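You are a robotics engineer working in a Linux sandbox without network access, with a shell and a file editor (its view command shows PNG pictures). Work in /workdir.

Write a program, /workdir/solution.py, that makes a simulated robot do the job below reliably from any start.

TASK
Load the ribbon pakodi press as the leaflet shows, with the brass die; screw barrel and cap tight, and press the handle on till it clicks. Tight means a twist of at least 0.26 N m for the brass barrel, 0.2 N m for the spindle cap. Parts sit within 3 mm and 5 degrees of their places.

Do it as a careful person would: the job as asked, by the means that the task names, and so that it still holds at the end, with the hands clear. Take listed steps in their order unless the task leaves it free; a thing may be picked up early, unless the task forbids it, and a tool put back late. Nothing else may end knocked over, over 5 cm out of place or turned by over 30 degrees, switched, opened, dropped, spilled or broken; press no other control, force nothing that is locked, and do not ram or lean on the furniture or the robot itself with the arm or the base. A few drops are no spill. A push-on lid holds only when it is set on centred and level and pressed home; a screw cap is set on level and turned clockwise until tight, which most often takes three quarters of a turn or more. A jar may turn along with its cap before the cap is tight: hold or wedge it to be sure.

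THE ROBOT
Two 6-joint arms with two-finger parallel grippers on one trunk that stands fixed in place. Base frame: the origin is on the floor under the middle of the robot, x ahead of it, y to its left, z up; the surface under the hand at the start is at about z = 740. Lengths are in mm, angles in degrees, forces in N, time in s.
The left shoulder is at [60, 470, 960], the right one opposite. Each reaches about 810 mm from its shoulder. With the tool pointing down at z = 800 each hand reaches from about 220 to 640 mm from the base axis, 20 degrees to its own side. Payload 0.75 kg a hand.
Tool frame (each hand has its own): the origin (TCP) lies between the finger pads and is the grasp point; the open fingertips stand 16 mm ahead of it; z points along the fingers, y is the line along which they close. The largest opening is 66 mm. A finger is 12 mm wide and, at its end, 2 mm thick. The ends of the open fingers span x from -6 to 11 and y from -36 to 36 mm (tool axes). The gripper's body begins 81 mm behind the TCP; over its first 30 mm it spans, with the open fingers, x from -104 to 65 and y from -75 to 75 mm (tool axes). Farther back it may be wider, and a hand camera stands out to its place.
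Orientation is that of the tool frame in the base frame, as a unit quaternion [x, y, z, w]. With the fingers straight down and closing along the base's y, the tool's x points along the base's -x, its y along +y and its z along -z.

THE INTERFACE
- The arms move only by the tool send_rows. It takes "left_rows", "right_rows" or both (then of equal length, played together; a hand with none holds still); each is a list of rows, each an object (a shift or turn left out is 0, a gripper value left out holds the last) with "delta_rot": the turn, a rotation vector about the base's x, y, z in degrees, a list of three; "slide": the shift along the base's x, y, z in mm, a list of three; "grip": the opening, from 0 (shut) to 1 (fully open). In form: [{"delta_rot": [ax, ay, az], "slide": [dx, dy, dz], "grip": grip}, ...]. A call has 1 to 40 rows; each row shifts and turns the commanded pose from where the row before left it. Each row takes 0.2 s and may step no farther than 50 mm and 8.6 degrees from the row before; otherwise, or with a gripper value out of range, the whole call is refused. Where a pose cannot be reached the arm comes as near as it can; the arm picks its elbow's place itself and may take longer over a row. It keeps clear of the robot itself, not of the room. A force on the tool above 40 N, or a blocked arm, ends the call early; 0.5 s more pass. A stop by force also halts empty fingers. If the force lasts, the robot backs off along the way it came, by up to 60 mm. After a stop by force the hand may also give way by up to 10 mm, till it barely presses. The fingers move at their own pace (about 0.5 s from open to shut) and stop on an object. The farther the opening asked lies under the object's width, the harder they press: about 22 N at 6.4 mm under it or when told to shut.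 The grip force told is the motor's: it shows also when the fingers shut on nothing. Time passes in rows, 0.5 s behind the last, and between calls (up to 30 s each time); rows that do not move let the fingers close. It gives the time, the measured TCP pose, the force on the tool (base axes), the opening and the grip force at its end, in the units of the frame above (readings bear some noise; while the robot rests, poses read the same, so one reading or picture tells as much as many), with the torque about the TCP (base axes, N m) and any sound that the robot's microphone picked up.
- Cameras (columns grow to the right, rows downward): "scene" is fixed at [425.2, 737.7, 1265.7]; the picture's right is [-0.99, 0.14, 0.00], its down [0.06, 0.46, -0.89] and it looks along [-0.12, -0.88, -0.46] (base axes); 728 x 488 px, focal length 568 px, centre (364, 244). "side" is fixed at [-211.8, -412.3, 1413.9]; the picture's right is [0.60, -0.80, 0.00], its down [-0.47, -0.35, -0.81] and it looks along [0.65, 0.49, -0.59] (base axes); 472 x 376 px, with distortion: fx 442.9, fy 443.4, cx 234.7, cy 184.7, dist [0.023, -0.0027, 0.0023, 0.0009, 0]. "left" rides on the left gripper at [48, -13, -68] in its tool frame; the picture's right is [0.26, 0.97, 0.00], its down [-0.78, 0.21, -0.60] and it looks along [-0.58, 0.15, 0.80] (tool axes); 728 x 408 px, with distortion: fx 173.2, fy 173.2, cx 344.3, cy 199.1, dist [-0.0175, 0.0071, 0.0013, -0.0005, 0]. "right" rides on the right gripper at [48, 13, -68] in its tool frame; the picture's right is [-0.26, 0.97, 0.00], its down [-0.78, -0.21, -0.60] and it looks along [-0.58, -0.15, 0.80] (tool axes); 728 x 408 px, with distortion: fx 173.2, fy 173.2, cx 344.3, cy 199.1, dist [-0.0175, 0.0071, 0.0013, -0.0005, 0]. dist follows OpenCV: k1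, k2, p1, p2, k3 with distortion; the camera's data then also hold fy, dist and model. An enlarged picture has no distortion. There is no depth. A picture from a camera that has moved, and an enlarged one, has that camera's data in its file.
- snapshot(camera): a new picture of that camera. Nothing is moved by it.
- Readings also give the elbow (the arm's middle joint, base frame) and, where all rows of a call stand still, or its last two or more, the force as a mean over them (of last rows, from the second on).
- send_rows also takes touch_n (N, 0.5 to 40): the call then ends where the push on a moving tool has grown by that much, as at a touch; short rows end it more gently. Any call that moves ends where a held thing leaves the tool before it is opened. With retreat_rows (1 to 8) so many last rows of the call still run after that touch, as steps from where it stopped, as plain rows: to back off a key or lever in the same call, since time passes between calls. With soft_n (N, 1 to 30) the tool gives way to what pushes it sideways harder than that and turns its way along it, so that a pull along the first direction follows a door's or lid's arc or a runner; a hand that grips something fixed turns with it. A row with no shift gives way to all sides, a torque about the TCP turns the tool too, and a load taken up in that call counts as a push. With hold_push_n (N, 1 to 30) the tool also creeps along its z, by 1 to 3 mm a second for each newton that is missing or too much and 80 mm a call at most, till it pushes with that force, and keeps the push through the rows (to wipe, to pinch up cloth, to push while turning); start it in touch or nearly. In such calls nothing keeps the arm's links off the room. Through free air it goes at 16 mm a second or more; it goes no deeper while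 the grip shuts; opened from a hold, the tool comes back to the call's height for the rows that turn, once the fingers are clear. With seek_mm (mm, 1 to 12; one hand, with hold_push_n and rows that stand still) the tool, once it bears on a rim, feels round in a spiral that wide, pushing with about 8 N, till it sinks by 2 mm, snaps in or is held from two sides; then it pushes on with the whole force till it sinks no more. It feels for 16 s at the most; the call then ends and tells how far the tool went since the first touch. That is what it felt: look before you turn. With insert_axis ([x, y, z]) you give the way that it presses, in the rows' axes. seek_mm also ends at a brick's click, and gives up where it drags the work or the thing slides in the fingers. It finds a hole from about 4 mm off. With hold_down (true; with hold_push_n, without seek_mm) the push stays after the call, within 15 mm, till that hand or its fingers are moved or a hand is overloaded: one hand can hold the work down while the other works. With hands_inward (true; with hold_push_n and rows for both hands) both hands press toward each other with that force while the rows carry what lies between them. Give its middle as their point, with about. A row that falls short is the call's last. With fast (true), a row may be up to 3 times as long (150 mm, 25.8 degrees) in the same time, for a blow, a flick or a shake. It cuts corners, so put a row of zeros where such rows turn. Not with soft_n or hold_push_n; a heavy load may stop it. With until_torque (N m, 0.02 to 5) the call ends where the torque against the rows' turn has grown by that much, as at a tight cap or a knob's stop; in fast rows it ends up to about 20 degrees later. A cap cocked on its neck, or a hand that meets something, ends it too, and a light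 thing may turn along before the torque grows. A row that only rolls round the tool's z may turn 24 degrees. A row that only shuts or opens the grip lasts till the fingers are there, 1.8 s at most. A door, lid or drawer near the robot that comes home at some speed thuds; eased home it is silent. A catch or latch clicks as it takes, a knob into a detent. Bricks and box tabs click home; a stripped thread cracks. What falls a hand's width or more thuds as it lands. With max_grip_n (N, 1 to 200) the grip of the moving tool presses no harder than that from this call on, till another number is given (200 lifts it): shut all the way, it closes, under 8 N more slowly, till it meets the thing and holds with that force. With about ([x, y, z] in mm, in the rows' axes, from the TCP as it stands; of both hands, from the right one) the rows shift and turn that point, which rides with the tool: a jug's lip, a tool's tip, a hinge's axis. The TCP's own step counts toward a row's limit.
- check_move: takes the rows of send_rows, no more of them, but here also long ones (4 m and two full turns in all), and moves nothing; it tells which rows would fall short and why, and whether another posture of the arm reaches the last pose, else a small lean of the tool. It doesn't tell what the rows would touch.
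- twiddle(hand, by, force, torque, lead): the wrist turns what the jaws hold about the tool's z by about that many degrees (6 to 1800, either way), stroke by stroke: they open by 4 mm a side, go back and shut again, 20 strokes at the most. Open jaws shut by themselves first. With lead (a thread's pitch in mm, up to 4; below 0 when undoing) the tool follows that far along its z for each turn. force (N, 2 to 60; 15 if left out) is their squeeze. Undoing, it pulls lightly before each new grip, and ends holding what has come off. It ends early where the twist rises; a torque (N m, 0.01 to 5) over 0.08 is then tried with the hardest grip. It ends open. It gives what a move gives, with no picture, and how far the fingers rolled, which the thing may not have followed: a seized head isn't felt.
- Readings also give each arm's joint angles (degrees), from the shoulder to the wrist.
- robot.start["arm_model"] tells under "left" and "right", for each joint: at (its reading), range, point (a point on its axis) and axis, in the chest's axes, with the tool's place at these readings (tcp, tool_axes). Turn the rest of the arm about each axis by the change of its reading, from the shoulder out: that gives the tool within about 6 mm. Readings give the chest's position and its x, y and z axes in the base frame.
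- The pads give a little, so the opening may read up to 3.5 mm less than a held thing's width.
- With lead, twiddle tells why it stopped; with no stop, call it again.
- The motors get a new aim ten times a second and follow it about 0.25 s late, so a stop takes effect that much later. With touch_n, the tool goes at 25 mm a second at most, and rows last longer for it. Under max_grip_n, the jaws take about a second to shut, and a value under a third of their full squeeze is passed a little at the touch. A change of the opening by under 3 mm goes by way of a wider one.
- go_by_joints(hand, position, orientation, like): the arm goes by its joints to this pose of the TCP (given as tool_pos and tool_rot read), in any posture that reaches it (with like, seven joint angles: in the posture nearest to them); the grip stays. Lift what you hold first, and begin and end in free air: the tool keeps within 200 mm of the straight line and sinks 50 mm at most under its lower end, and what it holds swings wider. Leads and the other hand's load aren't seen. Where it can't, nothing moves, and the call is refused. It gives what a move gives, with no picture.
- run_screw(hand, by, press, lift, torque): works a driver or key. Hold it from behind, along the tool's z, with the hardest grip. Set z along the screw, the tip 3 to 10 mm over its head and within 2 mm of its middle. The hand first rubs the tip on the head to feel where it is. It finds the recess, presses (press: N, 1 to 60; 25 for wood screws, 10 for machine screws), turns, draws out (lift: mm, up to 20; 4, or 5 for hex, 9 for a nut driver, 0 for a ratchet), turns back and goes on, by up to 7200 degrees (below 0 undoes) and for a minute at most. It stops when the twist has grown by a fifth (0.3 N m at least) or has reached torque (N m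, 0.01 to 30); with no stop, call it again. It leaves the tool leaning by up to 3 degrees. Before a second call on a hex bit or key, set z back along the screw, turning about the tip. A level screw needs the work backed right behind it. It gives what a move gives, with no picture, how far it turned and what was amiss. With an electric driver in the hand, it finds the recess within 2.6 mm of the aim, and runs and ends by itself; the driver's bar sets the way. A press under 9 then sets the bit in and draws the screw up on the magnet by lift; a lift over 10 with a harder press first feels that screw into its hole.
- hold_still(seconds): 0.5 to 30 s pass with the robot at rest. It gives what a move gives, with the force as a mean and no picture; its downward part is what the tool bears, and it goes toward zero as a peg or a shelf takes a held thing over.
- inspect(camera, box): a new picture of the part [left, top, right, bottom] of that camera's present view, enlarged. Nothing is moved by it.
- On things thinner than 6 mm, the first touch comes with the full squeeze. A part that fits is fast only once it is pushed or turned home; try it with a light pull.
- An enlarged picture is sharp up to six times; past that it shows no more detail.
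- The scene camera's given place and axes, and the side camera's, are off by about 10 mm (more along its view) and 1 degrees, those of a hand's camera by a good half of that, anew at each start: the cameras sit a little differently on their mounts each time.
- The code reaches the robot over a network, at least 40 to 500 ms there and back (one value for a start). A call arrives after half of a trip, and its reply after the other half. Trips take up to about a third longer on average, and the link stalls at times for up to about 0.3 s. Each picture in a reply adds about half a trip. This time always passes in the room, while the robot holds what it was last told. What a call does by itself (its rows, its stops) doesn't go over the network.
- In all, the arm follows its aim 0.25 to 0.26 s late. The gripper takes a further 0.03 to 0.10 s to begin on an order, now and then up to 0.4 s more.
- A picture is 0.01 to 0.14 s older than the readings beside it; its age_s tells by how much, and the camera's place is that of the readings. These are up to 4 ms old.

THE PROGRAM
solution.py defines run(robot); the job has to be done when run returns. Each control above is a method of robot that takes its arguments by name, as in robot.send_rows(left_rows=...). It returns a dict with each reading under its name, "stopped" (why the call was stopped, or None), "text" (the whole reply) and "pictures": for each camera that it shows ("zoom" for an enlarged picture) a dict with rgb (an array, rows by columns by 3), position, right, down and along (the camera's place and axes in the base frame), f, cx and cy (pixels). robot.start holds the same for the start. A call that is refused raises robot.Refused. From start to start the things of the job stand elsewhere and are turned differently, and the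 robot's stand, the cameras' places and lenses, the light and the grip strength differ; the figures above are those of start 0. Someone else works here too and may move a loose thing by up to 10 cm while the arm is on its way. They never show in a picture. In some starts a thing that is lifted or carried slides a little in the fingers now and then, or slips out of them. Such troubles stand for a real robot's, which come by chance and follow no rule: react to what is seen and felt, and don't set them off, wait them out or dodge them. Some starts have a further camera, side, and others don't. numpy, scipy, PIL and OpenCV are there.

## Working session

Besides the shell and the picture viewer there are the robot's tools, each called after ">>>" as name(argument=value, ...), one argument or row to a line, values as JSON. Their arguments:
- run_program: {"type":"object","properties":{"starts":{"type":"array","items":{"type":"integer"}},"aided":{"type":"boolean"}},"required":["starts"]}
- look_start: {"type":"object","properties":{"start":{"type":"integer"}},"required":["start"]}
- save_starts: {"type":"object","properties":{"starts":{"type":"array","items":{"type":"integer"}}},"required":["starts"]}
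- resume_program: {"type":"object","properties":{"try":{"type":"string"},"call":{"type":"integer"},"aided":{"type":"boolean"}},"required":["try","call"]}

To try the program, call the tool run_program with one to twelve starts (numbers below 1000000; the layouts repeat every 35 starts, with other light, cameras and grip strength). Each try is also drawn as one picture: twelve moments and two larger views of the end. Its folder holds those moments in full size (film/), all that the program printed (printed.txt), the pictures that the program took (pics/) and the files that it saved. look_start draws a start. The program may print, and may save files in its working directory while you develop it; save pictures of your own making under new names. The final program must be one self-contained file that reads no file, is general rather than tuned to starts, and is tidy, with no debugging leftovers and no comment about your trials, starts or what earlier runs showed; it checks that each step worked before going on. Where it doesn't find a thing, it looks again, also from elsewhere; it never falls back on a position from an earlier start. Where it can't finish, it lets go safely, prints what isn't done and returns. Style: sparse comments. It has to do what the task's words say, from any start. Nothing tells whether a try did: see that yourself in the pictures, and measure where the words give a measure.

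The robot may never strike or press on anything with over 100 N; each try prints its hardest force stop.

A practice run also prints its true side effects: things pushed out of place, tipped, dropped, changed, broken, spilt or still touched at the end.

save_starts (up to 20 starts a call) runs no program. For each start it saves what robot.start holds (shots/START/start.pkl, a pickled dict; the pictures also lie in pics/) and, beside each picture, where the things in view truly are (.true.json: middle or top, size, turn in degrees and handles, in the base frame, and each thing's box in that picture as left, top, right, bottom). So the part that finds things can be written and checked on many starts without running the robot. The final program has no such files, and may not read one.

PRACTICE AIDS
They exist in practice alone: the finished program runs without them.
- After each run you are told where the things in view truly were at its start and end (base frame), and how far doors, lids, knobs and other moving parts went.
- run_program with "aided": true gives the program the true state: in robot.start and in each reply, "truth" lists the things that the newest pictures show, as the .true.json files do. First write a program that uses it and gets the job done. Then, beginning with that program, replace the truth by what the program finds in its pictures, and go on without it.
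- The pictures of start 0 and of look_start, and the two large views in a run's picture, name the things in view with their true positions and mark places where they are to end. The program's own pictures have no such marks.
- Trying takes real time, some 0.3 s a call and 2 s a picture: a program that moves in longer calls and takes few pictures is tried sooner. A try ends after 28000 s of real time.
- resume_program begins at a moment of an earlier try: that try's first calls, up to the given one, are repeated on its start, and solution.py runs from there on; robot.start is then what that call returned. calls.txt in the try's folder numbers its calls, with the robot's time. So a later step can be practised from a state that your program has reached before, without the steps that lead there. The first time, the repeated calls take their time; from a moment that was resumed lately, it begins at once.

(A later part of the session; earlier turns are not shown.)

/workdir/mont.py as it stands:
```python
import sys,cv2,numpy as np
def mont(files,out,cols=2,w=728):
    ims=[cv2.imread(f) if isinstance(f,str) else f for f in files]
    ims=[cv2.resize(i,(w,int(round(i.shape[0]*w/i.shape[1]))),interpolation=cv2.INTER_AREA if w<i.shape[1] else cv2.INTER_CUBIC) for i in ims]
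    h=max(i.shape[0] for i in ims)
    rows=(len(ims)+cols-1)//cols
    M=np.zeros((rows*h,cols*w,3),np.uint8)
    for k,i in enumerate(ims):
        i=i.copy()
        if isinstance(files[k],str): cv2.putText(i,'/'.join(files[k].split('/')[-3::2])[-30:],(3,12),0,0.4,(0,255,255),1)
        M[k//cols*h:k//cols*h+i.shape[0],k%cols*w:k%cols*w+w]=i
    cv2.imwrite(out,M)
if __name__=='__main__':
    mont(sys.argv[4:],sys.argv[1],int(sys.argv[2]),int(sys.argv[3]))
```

View /tmp/a.png

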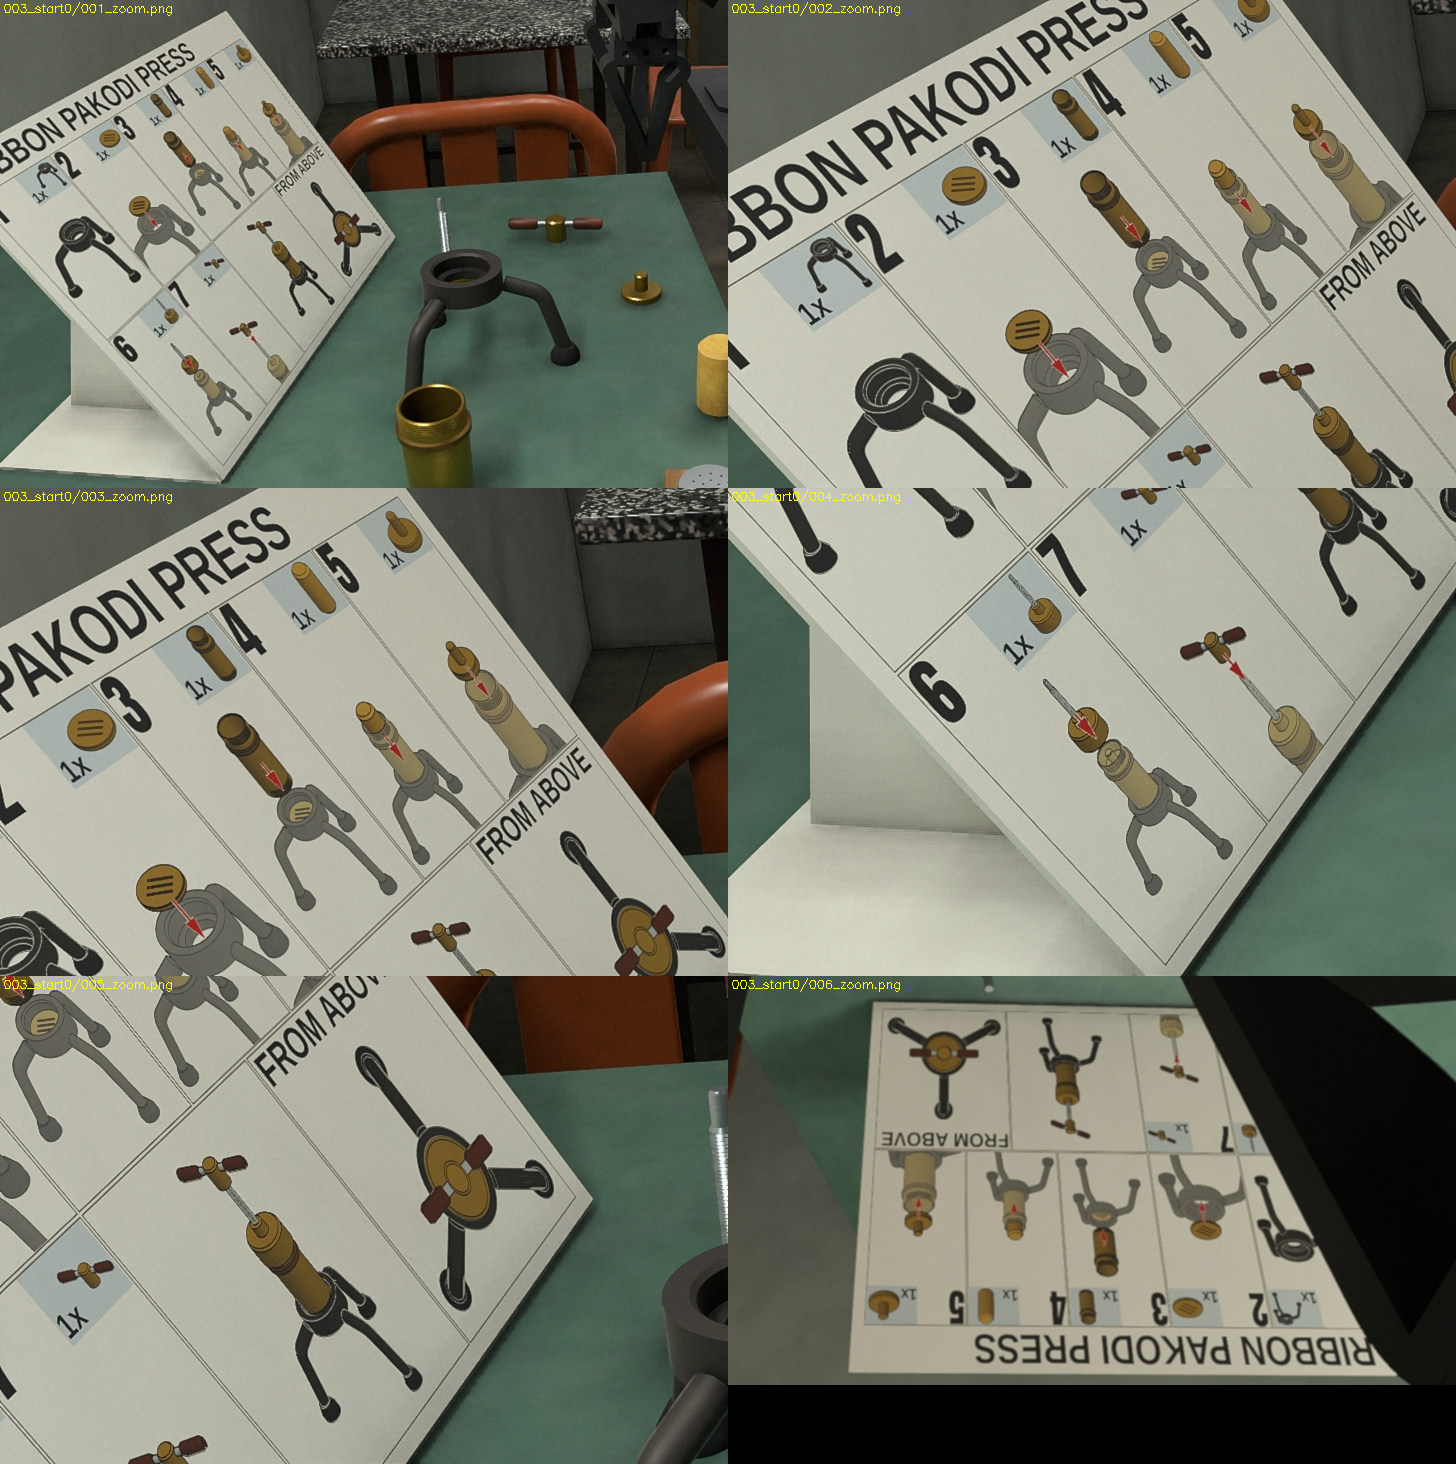

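View /tmp/b.png

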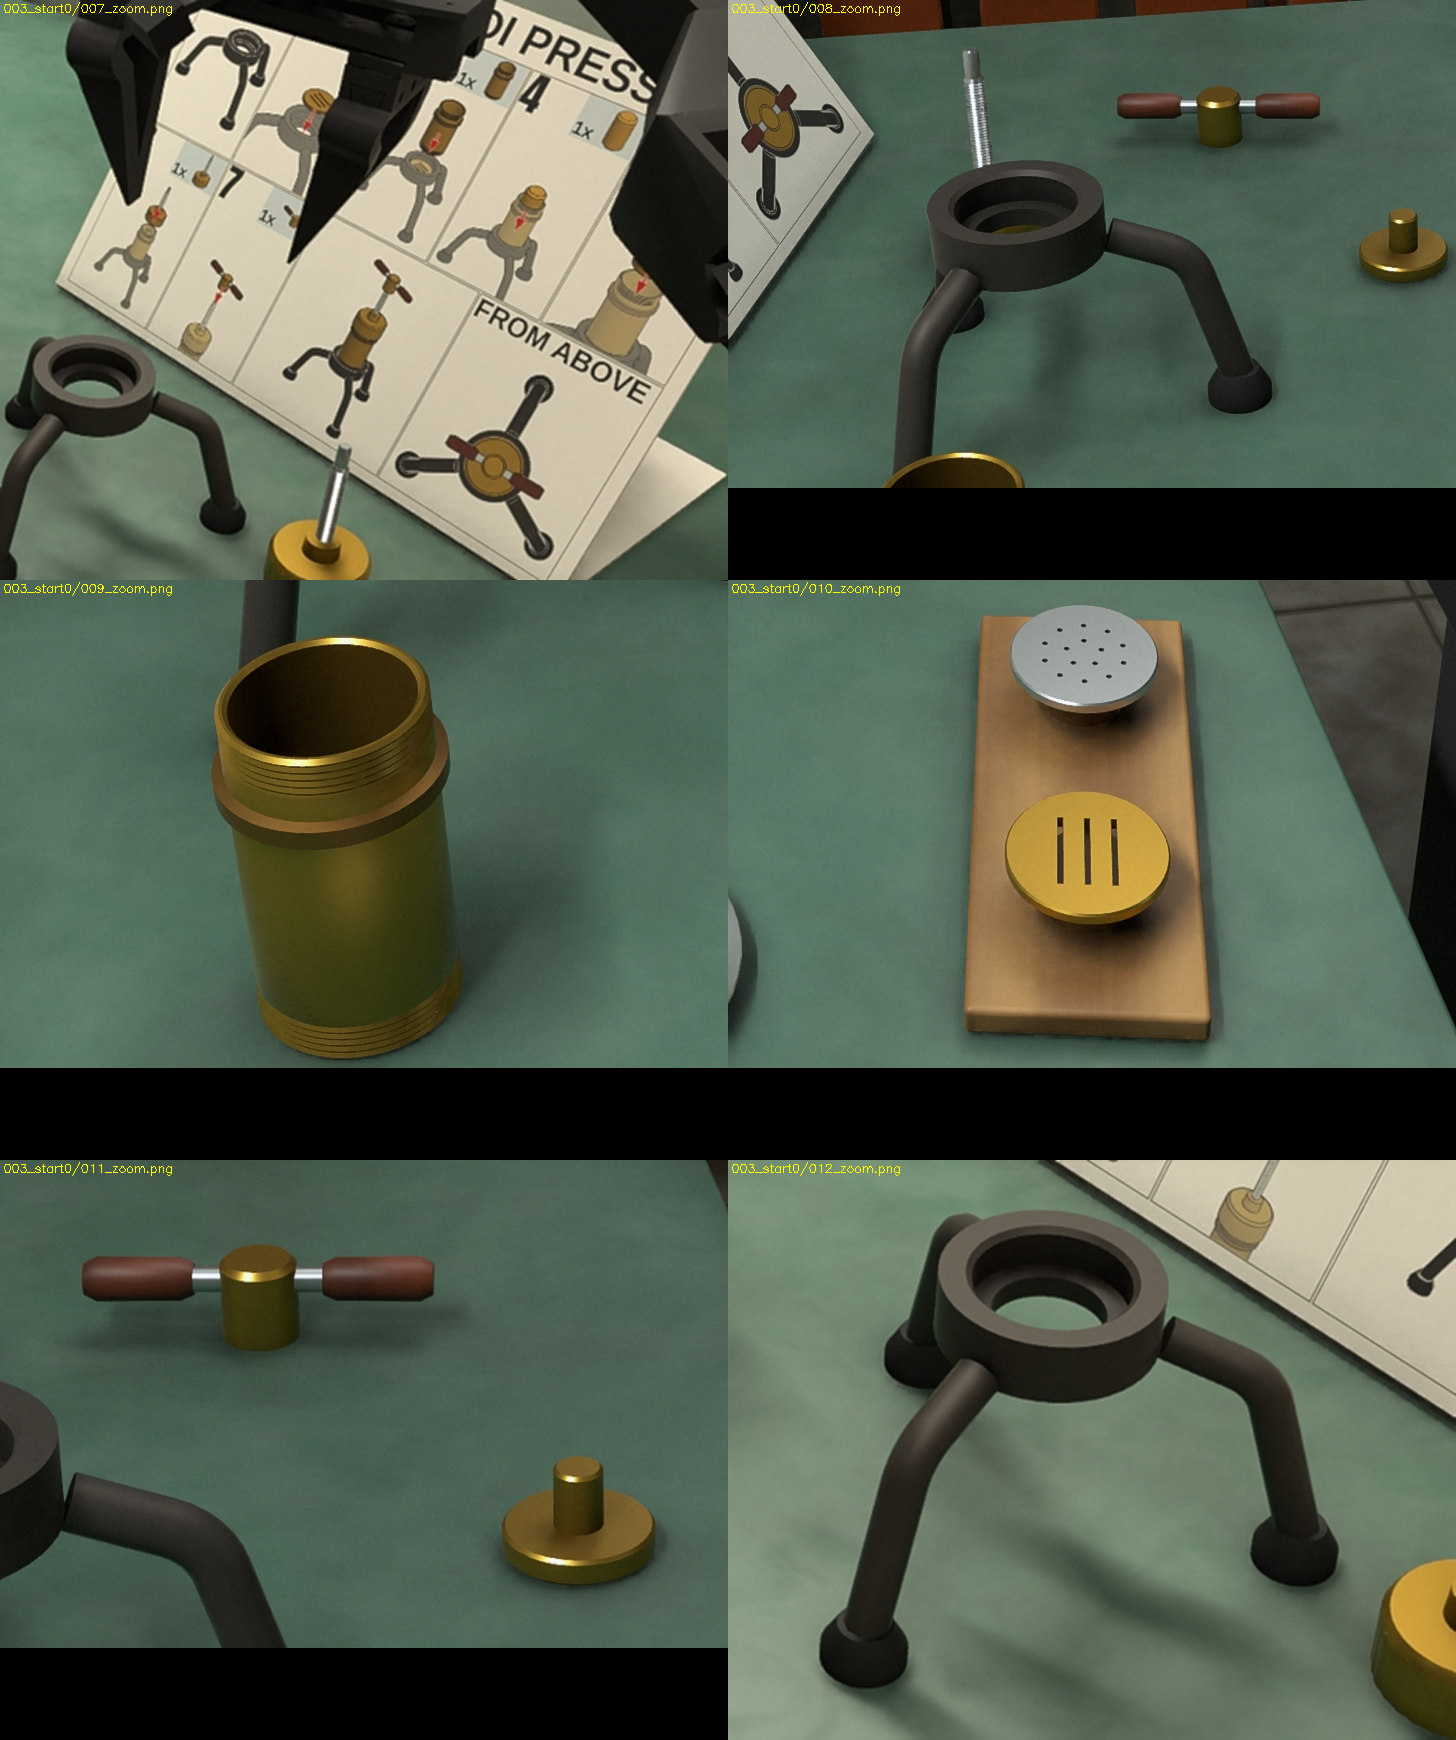

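View /tmp/c.png

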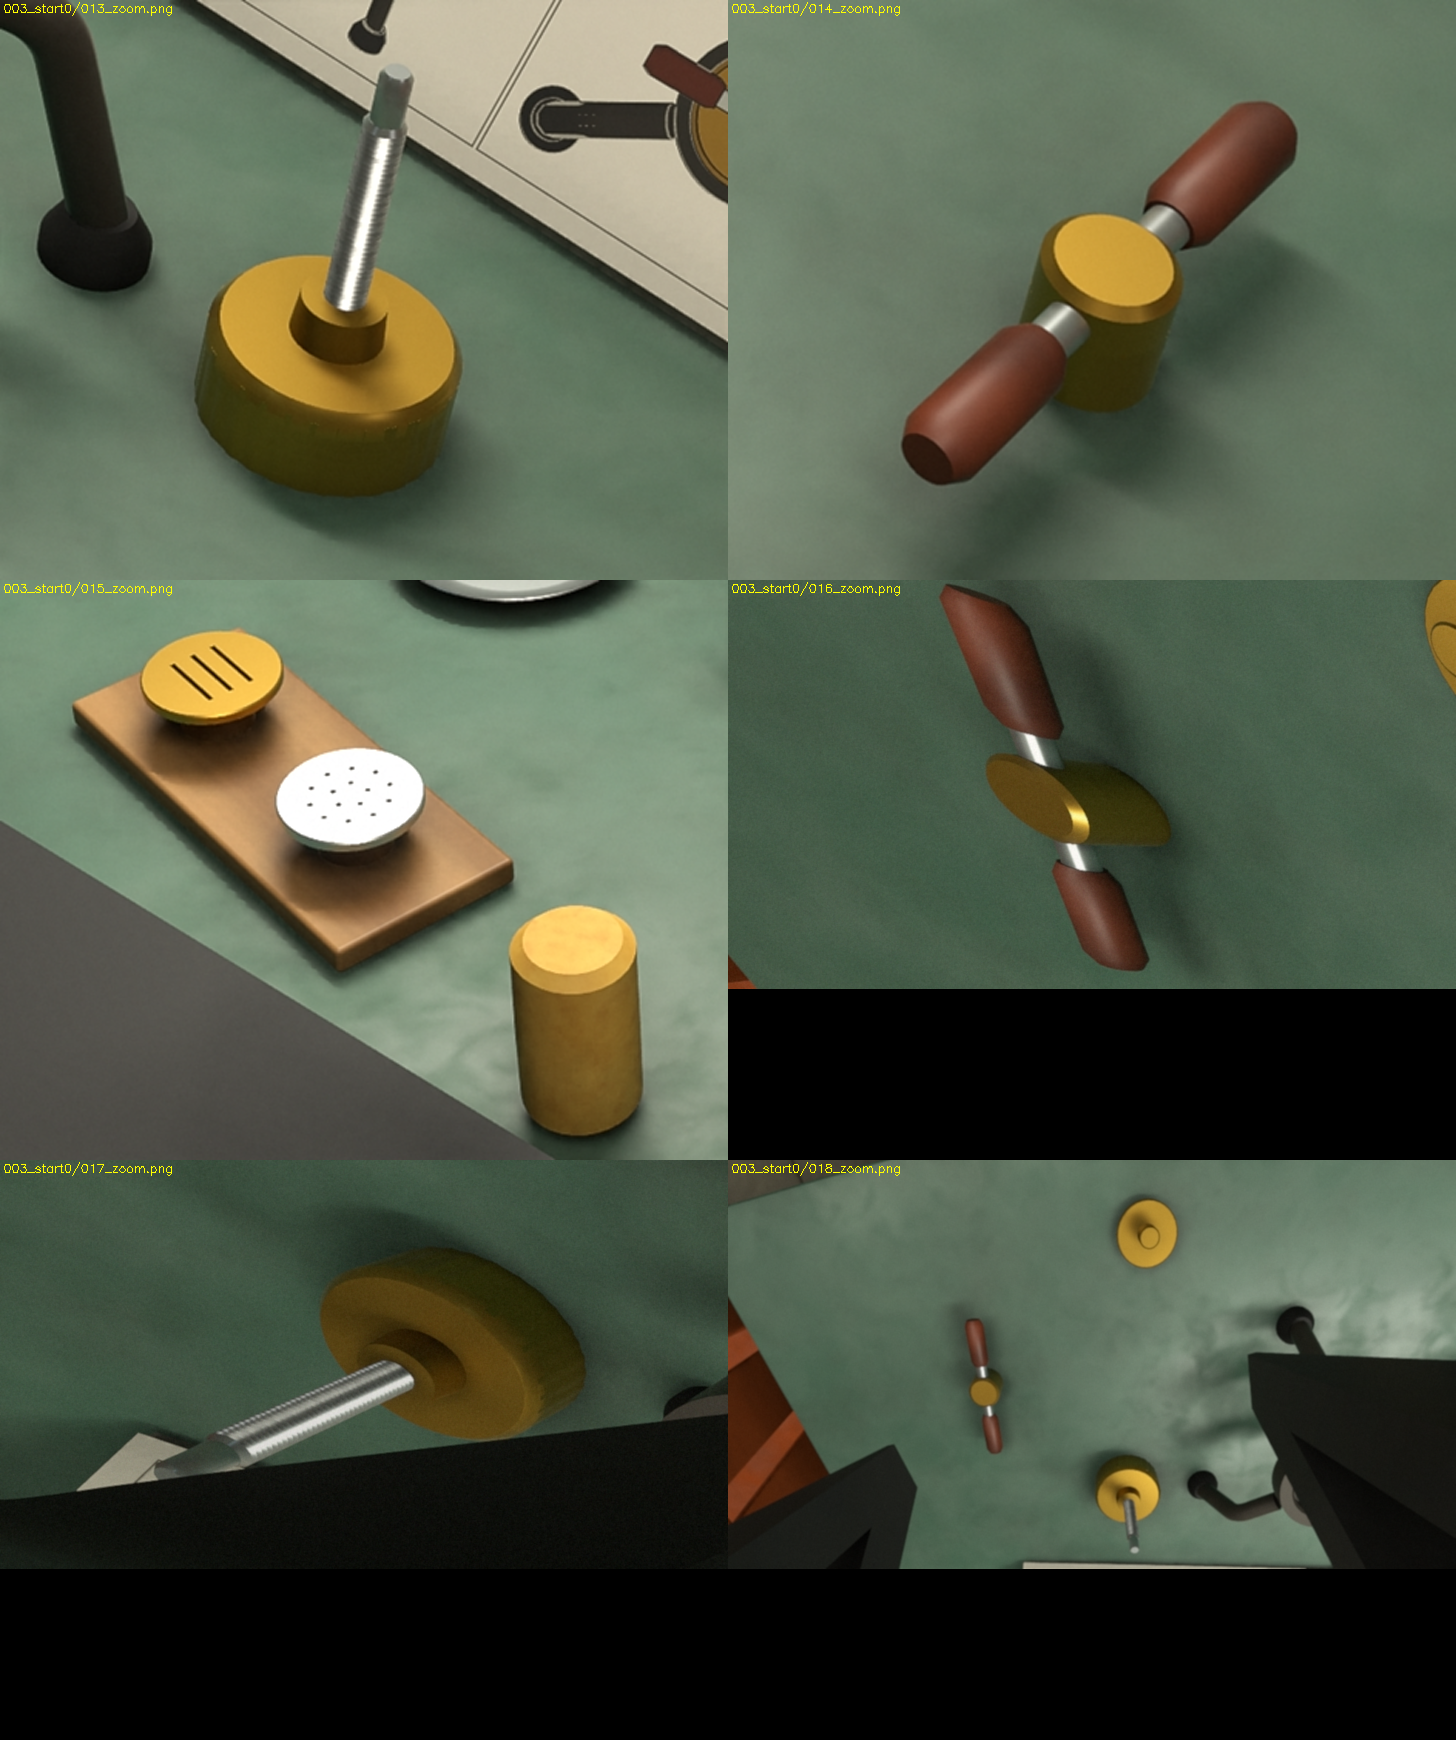

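```bash
cd /workdir; cat > tr.py <<'E'
import json,glob,pickle,numpy as np
def truth(s):
    T={}
    for f in glob.glob(f'/workdir/shots/{s}/pics/*.true.json'):
        for t in json.load(open(f))['things']: T[t['name']]=t
    return T
def start(s): return pickle.load(open(f'/workdir/shots/{s}/start.pkl','rb'))
E
python3 -c "
from tr import *
names=['press stand','slotted die','brass barrel','dough roll','brass piston','spindle cap','cross handle']
S={}
for s in range(35):
    T=truth(s);d=start(s)
    print(s,' '.join('%4d,%4d'%tuple(T[n]['centre'][:2]) if n in T else '    -    ' for n in names),T['press stand']['yaw'],T['cross handle']['yaw'],T['press stand']['foot_top_z'][0],d['pictures']['scene']['position'].round(), 'side' in d['pictures'], d['arm_model']['left']['point'][1], d['chest position'][2])
    for n in T: S.setdefault(n,set()).add(tuple(T[n]['size']))
print(S)
"; python3 mont.py /tmp/a.png 4 480 $(for i in $(seq 1 16); do echo shots/$i/pics/000_scene.png; done)
```

```text
0  456, -56  317, 261  499, 125  265,  46  302,-153  500,-205  380,-299 86.0 170.0 740.0 [ 425.  738. 1266.] True [60.0, 470.0, 0.0] 960.0
1  299, -30  269, 275  477,  65  336, 380  300,-254  482,-145  443,-272 -6.0 -134.0 740.0 [ 199. 1250. 1192.] True [60.0, 470.0, 0.0] 959.9
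2  514, -57  329, 250  308,  46  498, 106  590,-195  342,-121  414,-319 9.0 7.0 740.0 [ 156.  773. 1093.] True [60.0, 470.0, 0.0] 960.0
3  276, -37  236, 292  450, 184  348, 139  429,-213  315,-279  459, -35 153.0 -146.0 740.0 [   31. -1075.  1297.] True [60.0, 470.0, 0.0] 959.9
4  447,-121  397, 138  487,  42  362, 232  438,-470  549,-420  406,-299 -98.0 -152.0 740.0 [ 229.  696. 1302.] True [60.0, 470.0, 0.0] 959.8
5  535, -21  358, 276  336, -14  475, 145  365,-144  467,-292  377,-297 -103.0 84.0 740.0 [ 113.  729. 1109.] True [60.0, 470.0, 0.0] 959.9
6  492, -32  387, 207  508, 109  298,  12  525,-300  515,-189  352,-193 177.0 -158.0 740.0 [  60. -808. 1118.] True [60.0, 470.0, 0.0] 959.9
7  436, -91  268, 177  456,  74  239, 301  249,-282  395,-312  246,-194 -98.0 -14.0 740.0 [ 117. -837. 1207.] True [60.0, 470.0, 0.0] 959.8
8  562, -45  415, 234  519, 113  597, 400  645,-289  502,-268  392,-234 171.0 -116.0 740.0 [  75.  796. 1214.] True [60.0, 470.0, 0.0] 960.2
9  483,  88  301, 247  336,  14  514, 244  263,  35  530,-129  332,-116 172.0 -160.0 740.0 [ 200.  790. 1230.] True [60.0, 470.0, 0.0] 959.7
10  444, -91  329, 293  366,  61  364, 424  296, -30  447,-312  295,-290 4.0 -41.0 740.0 [  43. -753. 1218.] True [60.0, 470.0, 0.0] 960.0
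11  428,-103  339, 213  568,  82  622, 279  344,-451  309,-330  474,-334 -153.0 158.0 740.0 [-291.  352. 1196.] True [60.0, 470.0, 0.0] 960.0
12  501, -43  367, 217  635, 402  493, 106  632,-224  488,-234  372,-275 -17.0 127.0 740.0 [ -82. 1092. 1434.] True [60.0, 470.0, 0.0] 959.8
13  427,  31  342, 371  460, 241  566, 279  534,-225  393,-292  371,-179 -150.0 -142.0 740.0 [ 252.  821. 1242.] True [60.0, 470.0, 0.0] 959.8
14  595,   1  378, 252  514, 185  409, 340  373, -16  647,-212  566,-334 -82.0 -126.0 740.0 [  69.  788. 1162.] True [60.0, 470.0, 0.0] 960.2
15  331,  58  282, 312  374, 255  450, 259  517, -94  325,-171  343,-298 -78.0 -57.0 740.0 [  94.  718. 1280.] True [60.0, 470.0, 0.0] 960.1
16  334,-140  277, 234  365,  92  327, 325  499,-414  351,-317  245,-368 -122.0 21.0 740.0 [ 159.  842. 1209.] True [60.0, 470.0, 0.0] 960.1
17  351, -32  356, 286  537,  33  636, 316  515, -55  448,-275  374,-237 47.0 -95.0 740.0 [  90. -745. 1228.] True [60.0, 470.0, 0.0] 959.8
18  514, -74  376, 257  572, 103  463, 106  622,-268  346, -66  402,-250 -88.0 -92.0 740.0 [ 172. 1135. 1239.] True [60.0, 470.0, 0.0] 959.9
19  373,  29  283, 390  219, 197  435, 529  274,-224  225,  74  259,-130 82.0 166.0 740.0 [ 140.  985. 1255.] True [60.0, 470.0, 0.0] 960.1
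20  360,   8  355, 297  582, -20  424, 383  544, 138  403,-166  578,-304 53.0 46.0 740.0 [ -20.  770. 1248.] True [60.0, 470.0, 0.0] 960.0
21  477, -43  296, 202  517, 150  479, 231  279,-120  349,-268  449,-222 -12.0 78.0 740.0 [  62.  609. 1250.] True [60.0, 470.0, 0.0] 960.0
22  547, 141  441, 412  420, -11  590, 284  516,-178  605,-175  434, -84 -175.0 177.0 740.0 [-171. -426. 1158.] True [60.0, 470.0, 0.0] 959.9
23  489,  -6  314, 186  581, 272  353,   0  335, -93  482,-243  385,-362 -78.0 12.0 740.0 [ 213. -857. 1116.] True [60.0, 470.0, 0.0] 960.0
24  277, 124  285, 429  445, 221  475, 452  443,-131  442,  53  267,-200 -1.0 69.0 740.0 [ 226.  962. 1131.] True [60.0, 470.0, 0.0] 960.0
25  431,-119  311, 165  471, 104  433, 316  284,-312  267, -54  387,-414 -118.0 -65.0 740.0 [ 223.  826. 1167.] True [60.0, 470.0, 0.0] 960.0
26  471, -91  319, 107  401, 323  284, -88  507,-301  331,-415  399,-278 90.0 93.0 740.0 [ 129.  755. 1220.] True [60.0, 470.0, 0.0] 960.2
27  396,  53  364, 385  555, 114  546, 245  549,-181  569, -12  366,-124 105.0 42.0 740.0 [ 279. -682. 1255.] True [60.0, 470.0, 0.0] 960.1
28  479, 111  334, 403  303, 199  547, 461  330,  91  434, -48  589,-130 -170.0 -62.0 740.0 [ 266. -724. 1164.] True [60.0, 470.0, 0.0] 959.8
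29  495, -18  376, 313  470, 145  303, 141  347,-136  554,-176  438,-245 75.0 33.0 740.0 [  96. -748. 1095.] True [60.0, 470.0, 0.0] 960.2
30  477,-147  352, 125  345, 328  554, 337  343,-301  308,-166  457,-417 -99.0 73.0 740.0 [  193. -1190.  1460.] True [60.0, 470.0, 0.0] 960.1
31  501, -72  382, 224  342, -65  427, 369  408,-363  391,-235  572,-262 78.0 -114.0 740.0 [  48. -791. 1152.] True [60.0, 470.0, 0.0] 960.0
32  363,  21  345, 288  533, 162  564, 235  407,-316  379,-167  431,-389 114.0 -171.0 740.0 [ 335.  809. 1111.] True [60.0, 470.0, 0.0] 959.8
33  515,  -5  383, 350  353, 123  564, 207  455,-257  574,-207  356,-233 -10.0 -103.0 740.0 [ 227. -756. 1150.] True [60.0, 470.0, 0.0] 960.0
34  573, -60  427, 323  542, 118  563, 406  358,-121  400,  73  384,-256 79.0 -112.0 740.0 [ 120.  845. 1090.] True [60.0, 470.0, 0.0] 960.1
{'press stand': {(180.0, 160.0, 102.0)}, 'slotted die': {(49.0, 49.0, 4.0)}, 'dough roll': {(38.0, 38.0, 66.0)}, 'brass piston': {(43.0, 43.0, 26.0)}, 'brass barrel': {(56.0, 56.0, 90.0)}, 'spindle cap': {(59.0, 59.0, 105.0)}, 'cross handle': {(108.0, 24.0, 26.0)}, 'sev die': {(49.0, 49.0, 4.0)}, 'die rest': {(170.0, 70.0, 26.0)}, 'steel saucer': {(100.0, 100.0, 12.0)}, 'leaflet': {(420.0, 193.0, 265.0)}}
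```

View /tmp/a.png

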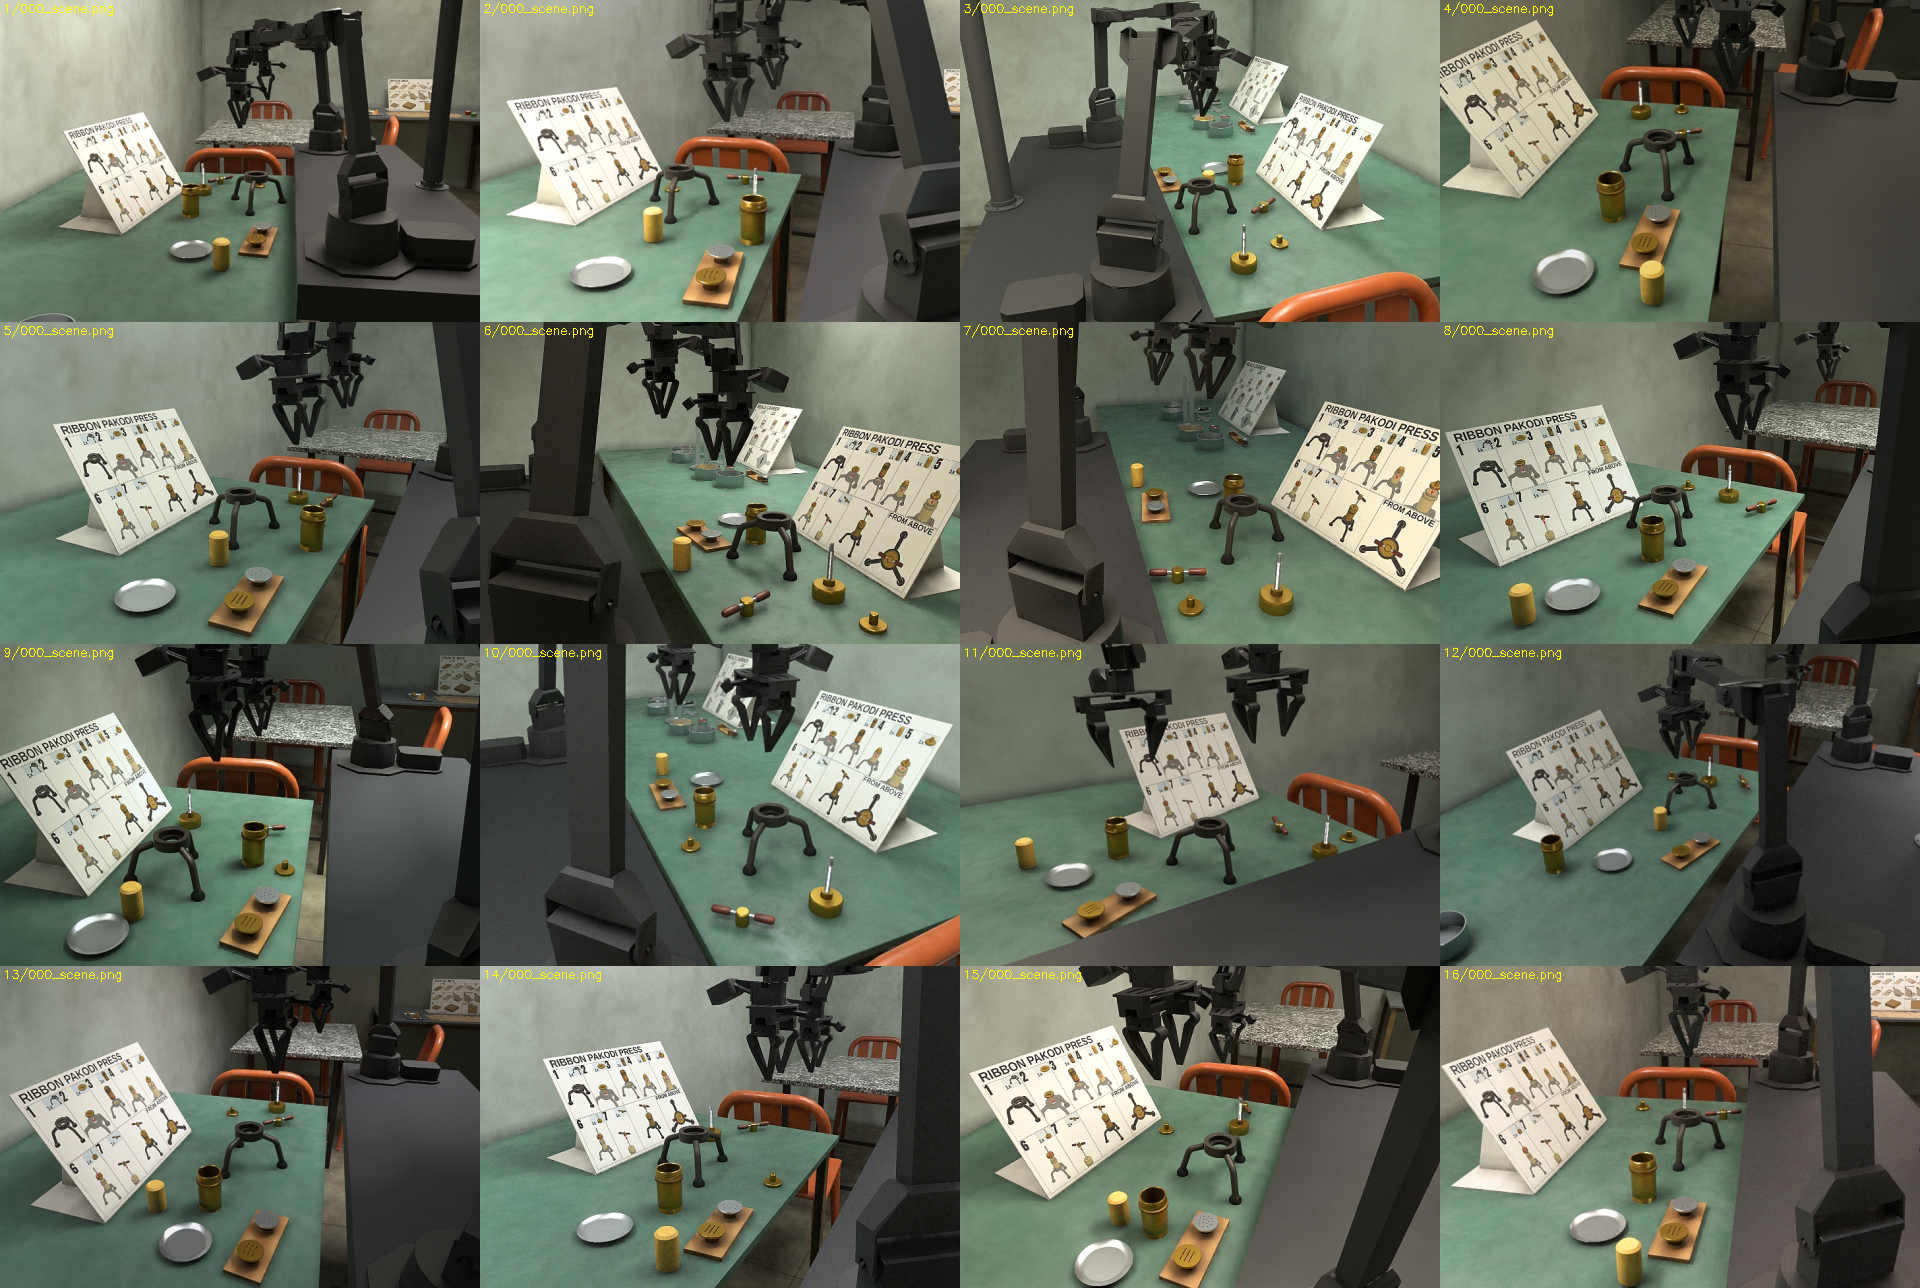

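```bash
cd /workdir; cat > solution.py <<'E'
import numpy as np, time, pickle, os
from scipy.spatial.transform import Rotation as Rot
def run(robot):
    print(os.getcwd())
    log=[]
    def rows(h,rs,**k):
        t=time.time()
        r=robot.send_rows(**{h+'_rows':rs},**k)
        print('%.1f'%(time.time()-t),r['clock'],np.sum([x.get('slide',[0,0,0]) for x in rs],0).round(1),r[h+'_tool_pos'],(Rot.from_quat(r[h+'_tool_rot'])*Rot.from_quat([0,1,0,0]).inv()).as_rotvec(degrees=True).round(1),r[h+'_wrist_force'],r[h+'_moment'],r[h+'_width'],r['stopped'],list(r['pictures']))
        return r
    r=rows('left',[{}])
    print(r['text']); print(r.keys()); print(r.get('truth'))
    for d in [[10,0,0],[1,0,0],[1,0,0],[1,0,0],[-1,0,0],[-1,0,0],[-1,0,0],[-1,0,0],[-1,0,0],[-1,0,0],[-1,0,0],[-1,0,0],[0,10,0],[0,1,0],[0,1,0],[0,-1,0],[0,-1,0],[0,-1,0],[0,-1,0],[0,-1,0],[0,-1,0],[0,0,-10],[0,0,-10],[0,0,-1],[0,0,-1],[0,0,2],[0,0,2],[0,0,2],[0,0,2],[0,0,2],[0,0,2],[0,0,0],[0,0,0]]:
        r=rows('left',[{'slide':d}])
    r=robot.snapshot(camera='left'); print(r['text'],r.keys())
    for g in [1,0.75,0.5,0.25,0]:
        r=robot.send_rows(left_rows=[{'grip':g}],right_rows=[{'grip':g}])
        print(r['left_width'],r['right_width'],r['left_gripper_force'])
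        for c in ('left','right'):
            robot.snapshot(camera=c)
            robot.inspect(camera=c,box=[344-120,199-67,344+120,199+67])
    r=robot.hold_still(seconds=0.5); print(r['text'])
    r=robot.check_move(left_rows=[{'slide':[500,0,0]}]); print(r)
E
```

```text
(no output)
```

>>> run_program(
  starts=[0],
  aided=true,
)

```text
start 0: the program ran to its end; ended at 37 s after 62 calls; force stops 0; side effects: none; picture: runs/004_start0/film.png
truly, at the start (base frame, mm): press stand middle [456.0, -56.0, 791.0], turned 86.0 degrees; slotted die middle [317.0, 261.0, 768.0], turned -101.0 degrees; dough roll middle [265.0, 46.0, 773.0], turned 101.0 degrees; brass piston middle [302.0, -153.0, 753.0], turned -23.0 degrees; brass barrel middle [499.0, 125.0, 785.0], turned 45.0 degrees; spindle cap middle [500.0, -205.0, 792.0], turned 3.0 degrees; cross handle middle [380.0, -299.0, 753.0], turned 170.0 degrees; sev die middle [300.0, 177.0, 768.0], turned -101.0 degrees; die rest middle [309.0, 219.0, 753.0], turned -101.0 degrees; steel saucer middle [470.0, 260.0, 746.0], turned -90.0 degrees
truly, at the end (base frame, mm): press stand middle [456.0, -56.0, 791.0], turned 86.0 degrees; slotted die middle [317.0, 261.0, 768.0], turned -101.0 degrees; dough roll middle [265.0, 46.0, 773.0], turned 101.0 degrees; brass piston middle [302.0, -153.0, 753.0], turned -23.0 degrees; brass barrel middle [499.0, 125.0, 785.0], turned 45.0 degrees; spindle cap middle [500.0, -205.0, 792.0], turned 3.0 degrees; cross handle middle [380.0, -299.0, 753.0], turned 170.0 degrees; sev die middle [300.0, 177.0, 768.0], turned -101.0 degrees; die rest middle [309.0, 219.0, 753.0], turned -101.0 degrees; steel saucer middle [470.0, 260.0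, 746.0], turned -90.0 degrees
.0]
left_tool_rot: [0.003, 1.0, 0.005, -0.005]
left_wrist_force: [-1.5, 1.8, -0.5]
left_mean force: [-1.29, 1.57, -0.09]
left_moment: [0.01, -0.05, 0.03]
left_width: 0.0
left_gripper_force: 17.2
left_joint angles: [52.4, 22.0, 0.0, 67.3, 0.2, 91.6, 52.0]
left_elbow: [162.0, 337.0, 1216.1]
right_tool_pos: [293.5, -197.5, 1101.2]
right_tool_rot: [-0.002, 1.0, -0.004, -0.003]
right_wrist_force: [-1.1, -1.9, -1.3]
right_mean force: [-0.96, -1.48, -2.01]
right_moment: [0.13, -0.04, 0.05]
right_width: 0.0
right_gripper_force: 17.4
right_joint angles: [49.4, 0.8, 0.0, 81.2, -0.1, 98.6, 49.2]
right_elbow: [101.9, -421.0, 1258.9]
chest position: [-0.1, 0.1, 960.0]
chest axes: [[1.0, 0.0, 0.0], [0.0, 1.0, 0.0], [0.0, 0.0, 1.0]]
{'stopped': None, 'text': 'left hand would fall short: row 1 (row 1: the arm is stretched; short by 384.0 mm and 0.0 degrees; no clear posture reaches the last pose from here)', 'left hand would fall short': 'row 1 (row 1: the arm is stretched; short by 384.0 mm and 0.0 degrees; no clear posture reaches the last pose from here)', 'truth': [{'name': 'press stand', 'centre': [456.0, -56.0, 791.0], 'size': [180.0, 160.0, 102.0], 'yaw': 86.0, 'tilt': 0, 'foot_top_z': [740.0, 842.0]}, {'name': 'slotted die', 'centre': [317.0, 261.0, 768.0], 'size': [49.0, 49.0, 4.0], 'yaw': -101.0, 'tilt': 0, 'foot_top_z': [766.0, 770.0]}, {'name': 'dough roll', 'centre': [265.0, 46.0, 773.0], 'size': [38.0, 38.0, 66.0], 'yaw': 101.0, 'tilt': 0, 'foot_top_z': [740.0, 806.0]}, {'name': 'brass piston', 'centre': [302.0, -153.0, 753.0], 'size': [43.0, 43.0, 26.0], 'yaw': -23.0, 'tilt': 0, 'foot_top_z': [740.0, 766.0]}, {'name': 'brass barrel', 'centre': [499.0, 125.0, 785.0], 'size': [56.0, 56.0, 90.0], 'yaw': 45.0, 'tilt': 0, 'foot_top_z': [740.0, 830.0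]}, {'name': 'spindle cap', 'centre': [500.0, -205.0, 792.0], 'size': [59.0, 59.0, 105.0], 'yaw': 3.0, 'tilt': 0, 'foot_top_z': [740.0, 845.0]}, {'name': 'cross handle', 'centre': [380.0, -299.0, 753.0], 'size': [108.0, 24.0, 26.0], 'yaw': 170.0, 'tilt': 0, 'foot_top_z': [740.0, 766.0]}, {'name': 'sev die', 'centre': [300.0, 177.0, 768.0], 'size': [49.0, 49.0, 4.0], 'yaw': -101.0, 'tilt': 0, 'foot_top_z': [766.0, 770.0]}, {'name': 'die rest', 'centre': [309.0, 219.0, 753.0], 'size': [170.0, 70.0, 26.0], 'yaw': -101.0, 'tilt': 0, 'foot_top_z': [740.0, 766.0]}, {'name': 'steel saucer', 'centre': [470.0, 260.0, 746.0], 'size': [100.0, 100.0, 12.0], 'yaw': -90.0, 'tilt': 0, 'foot_top_z': [740.0, 752.0]}], 'pictures': {}}
```

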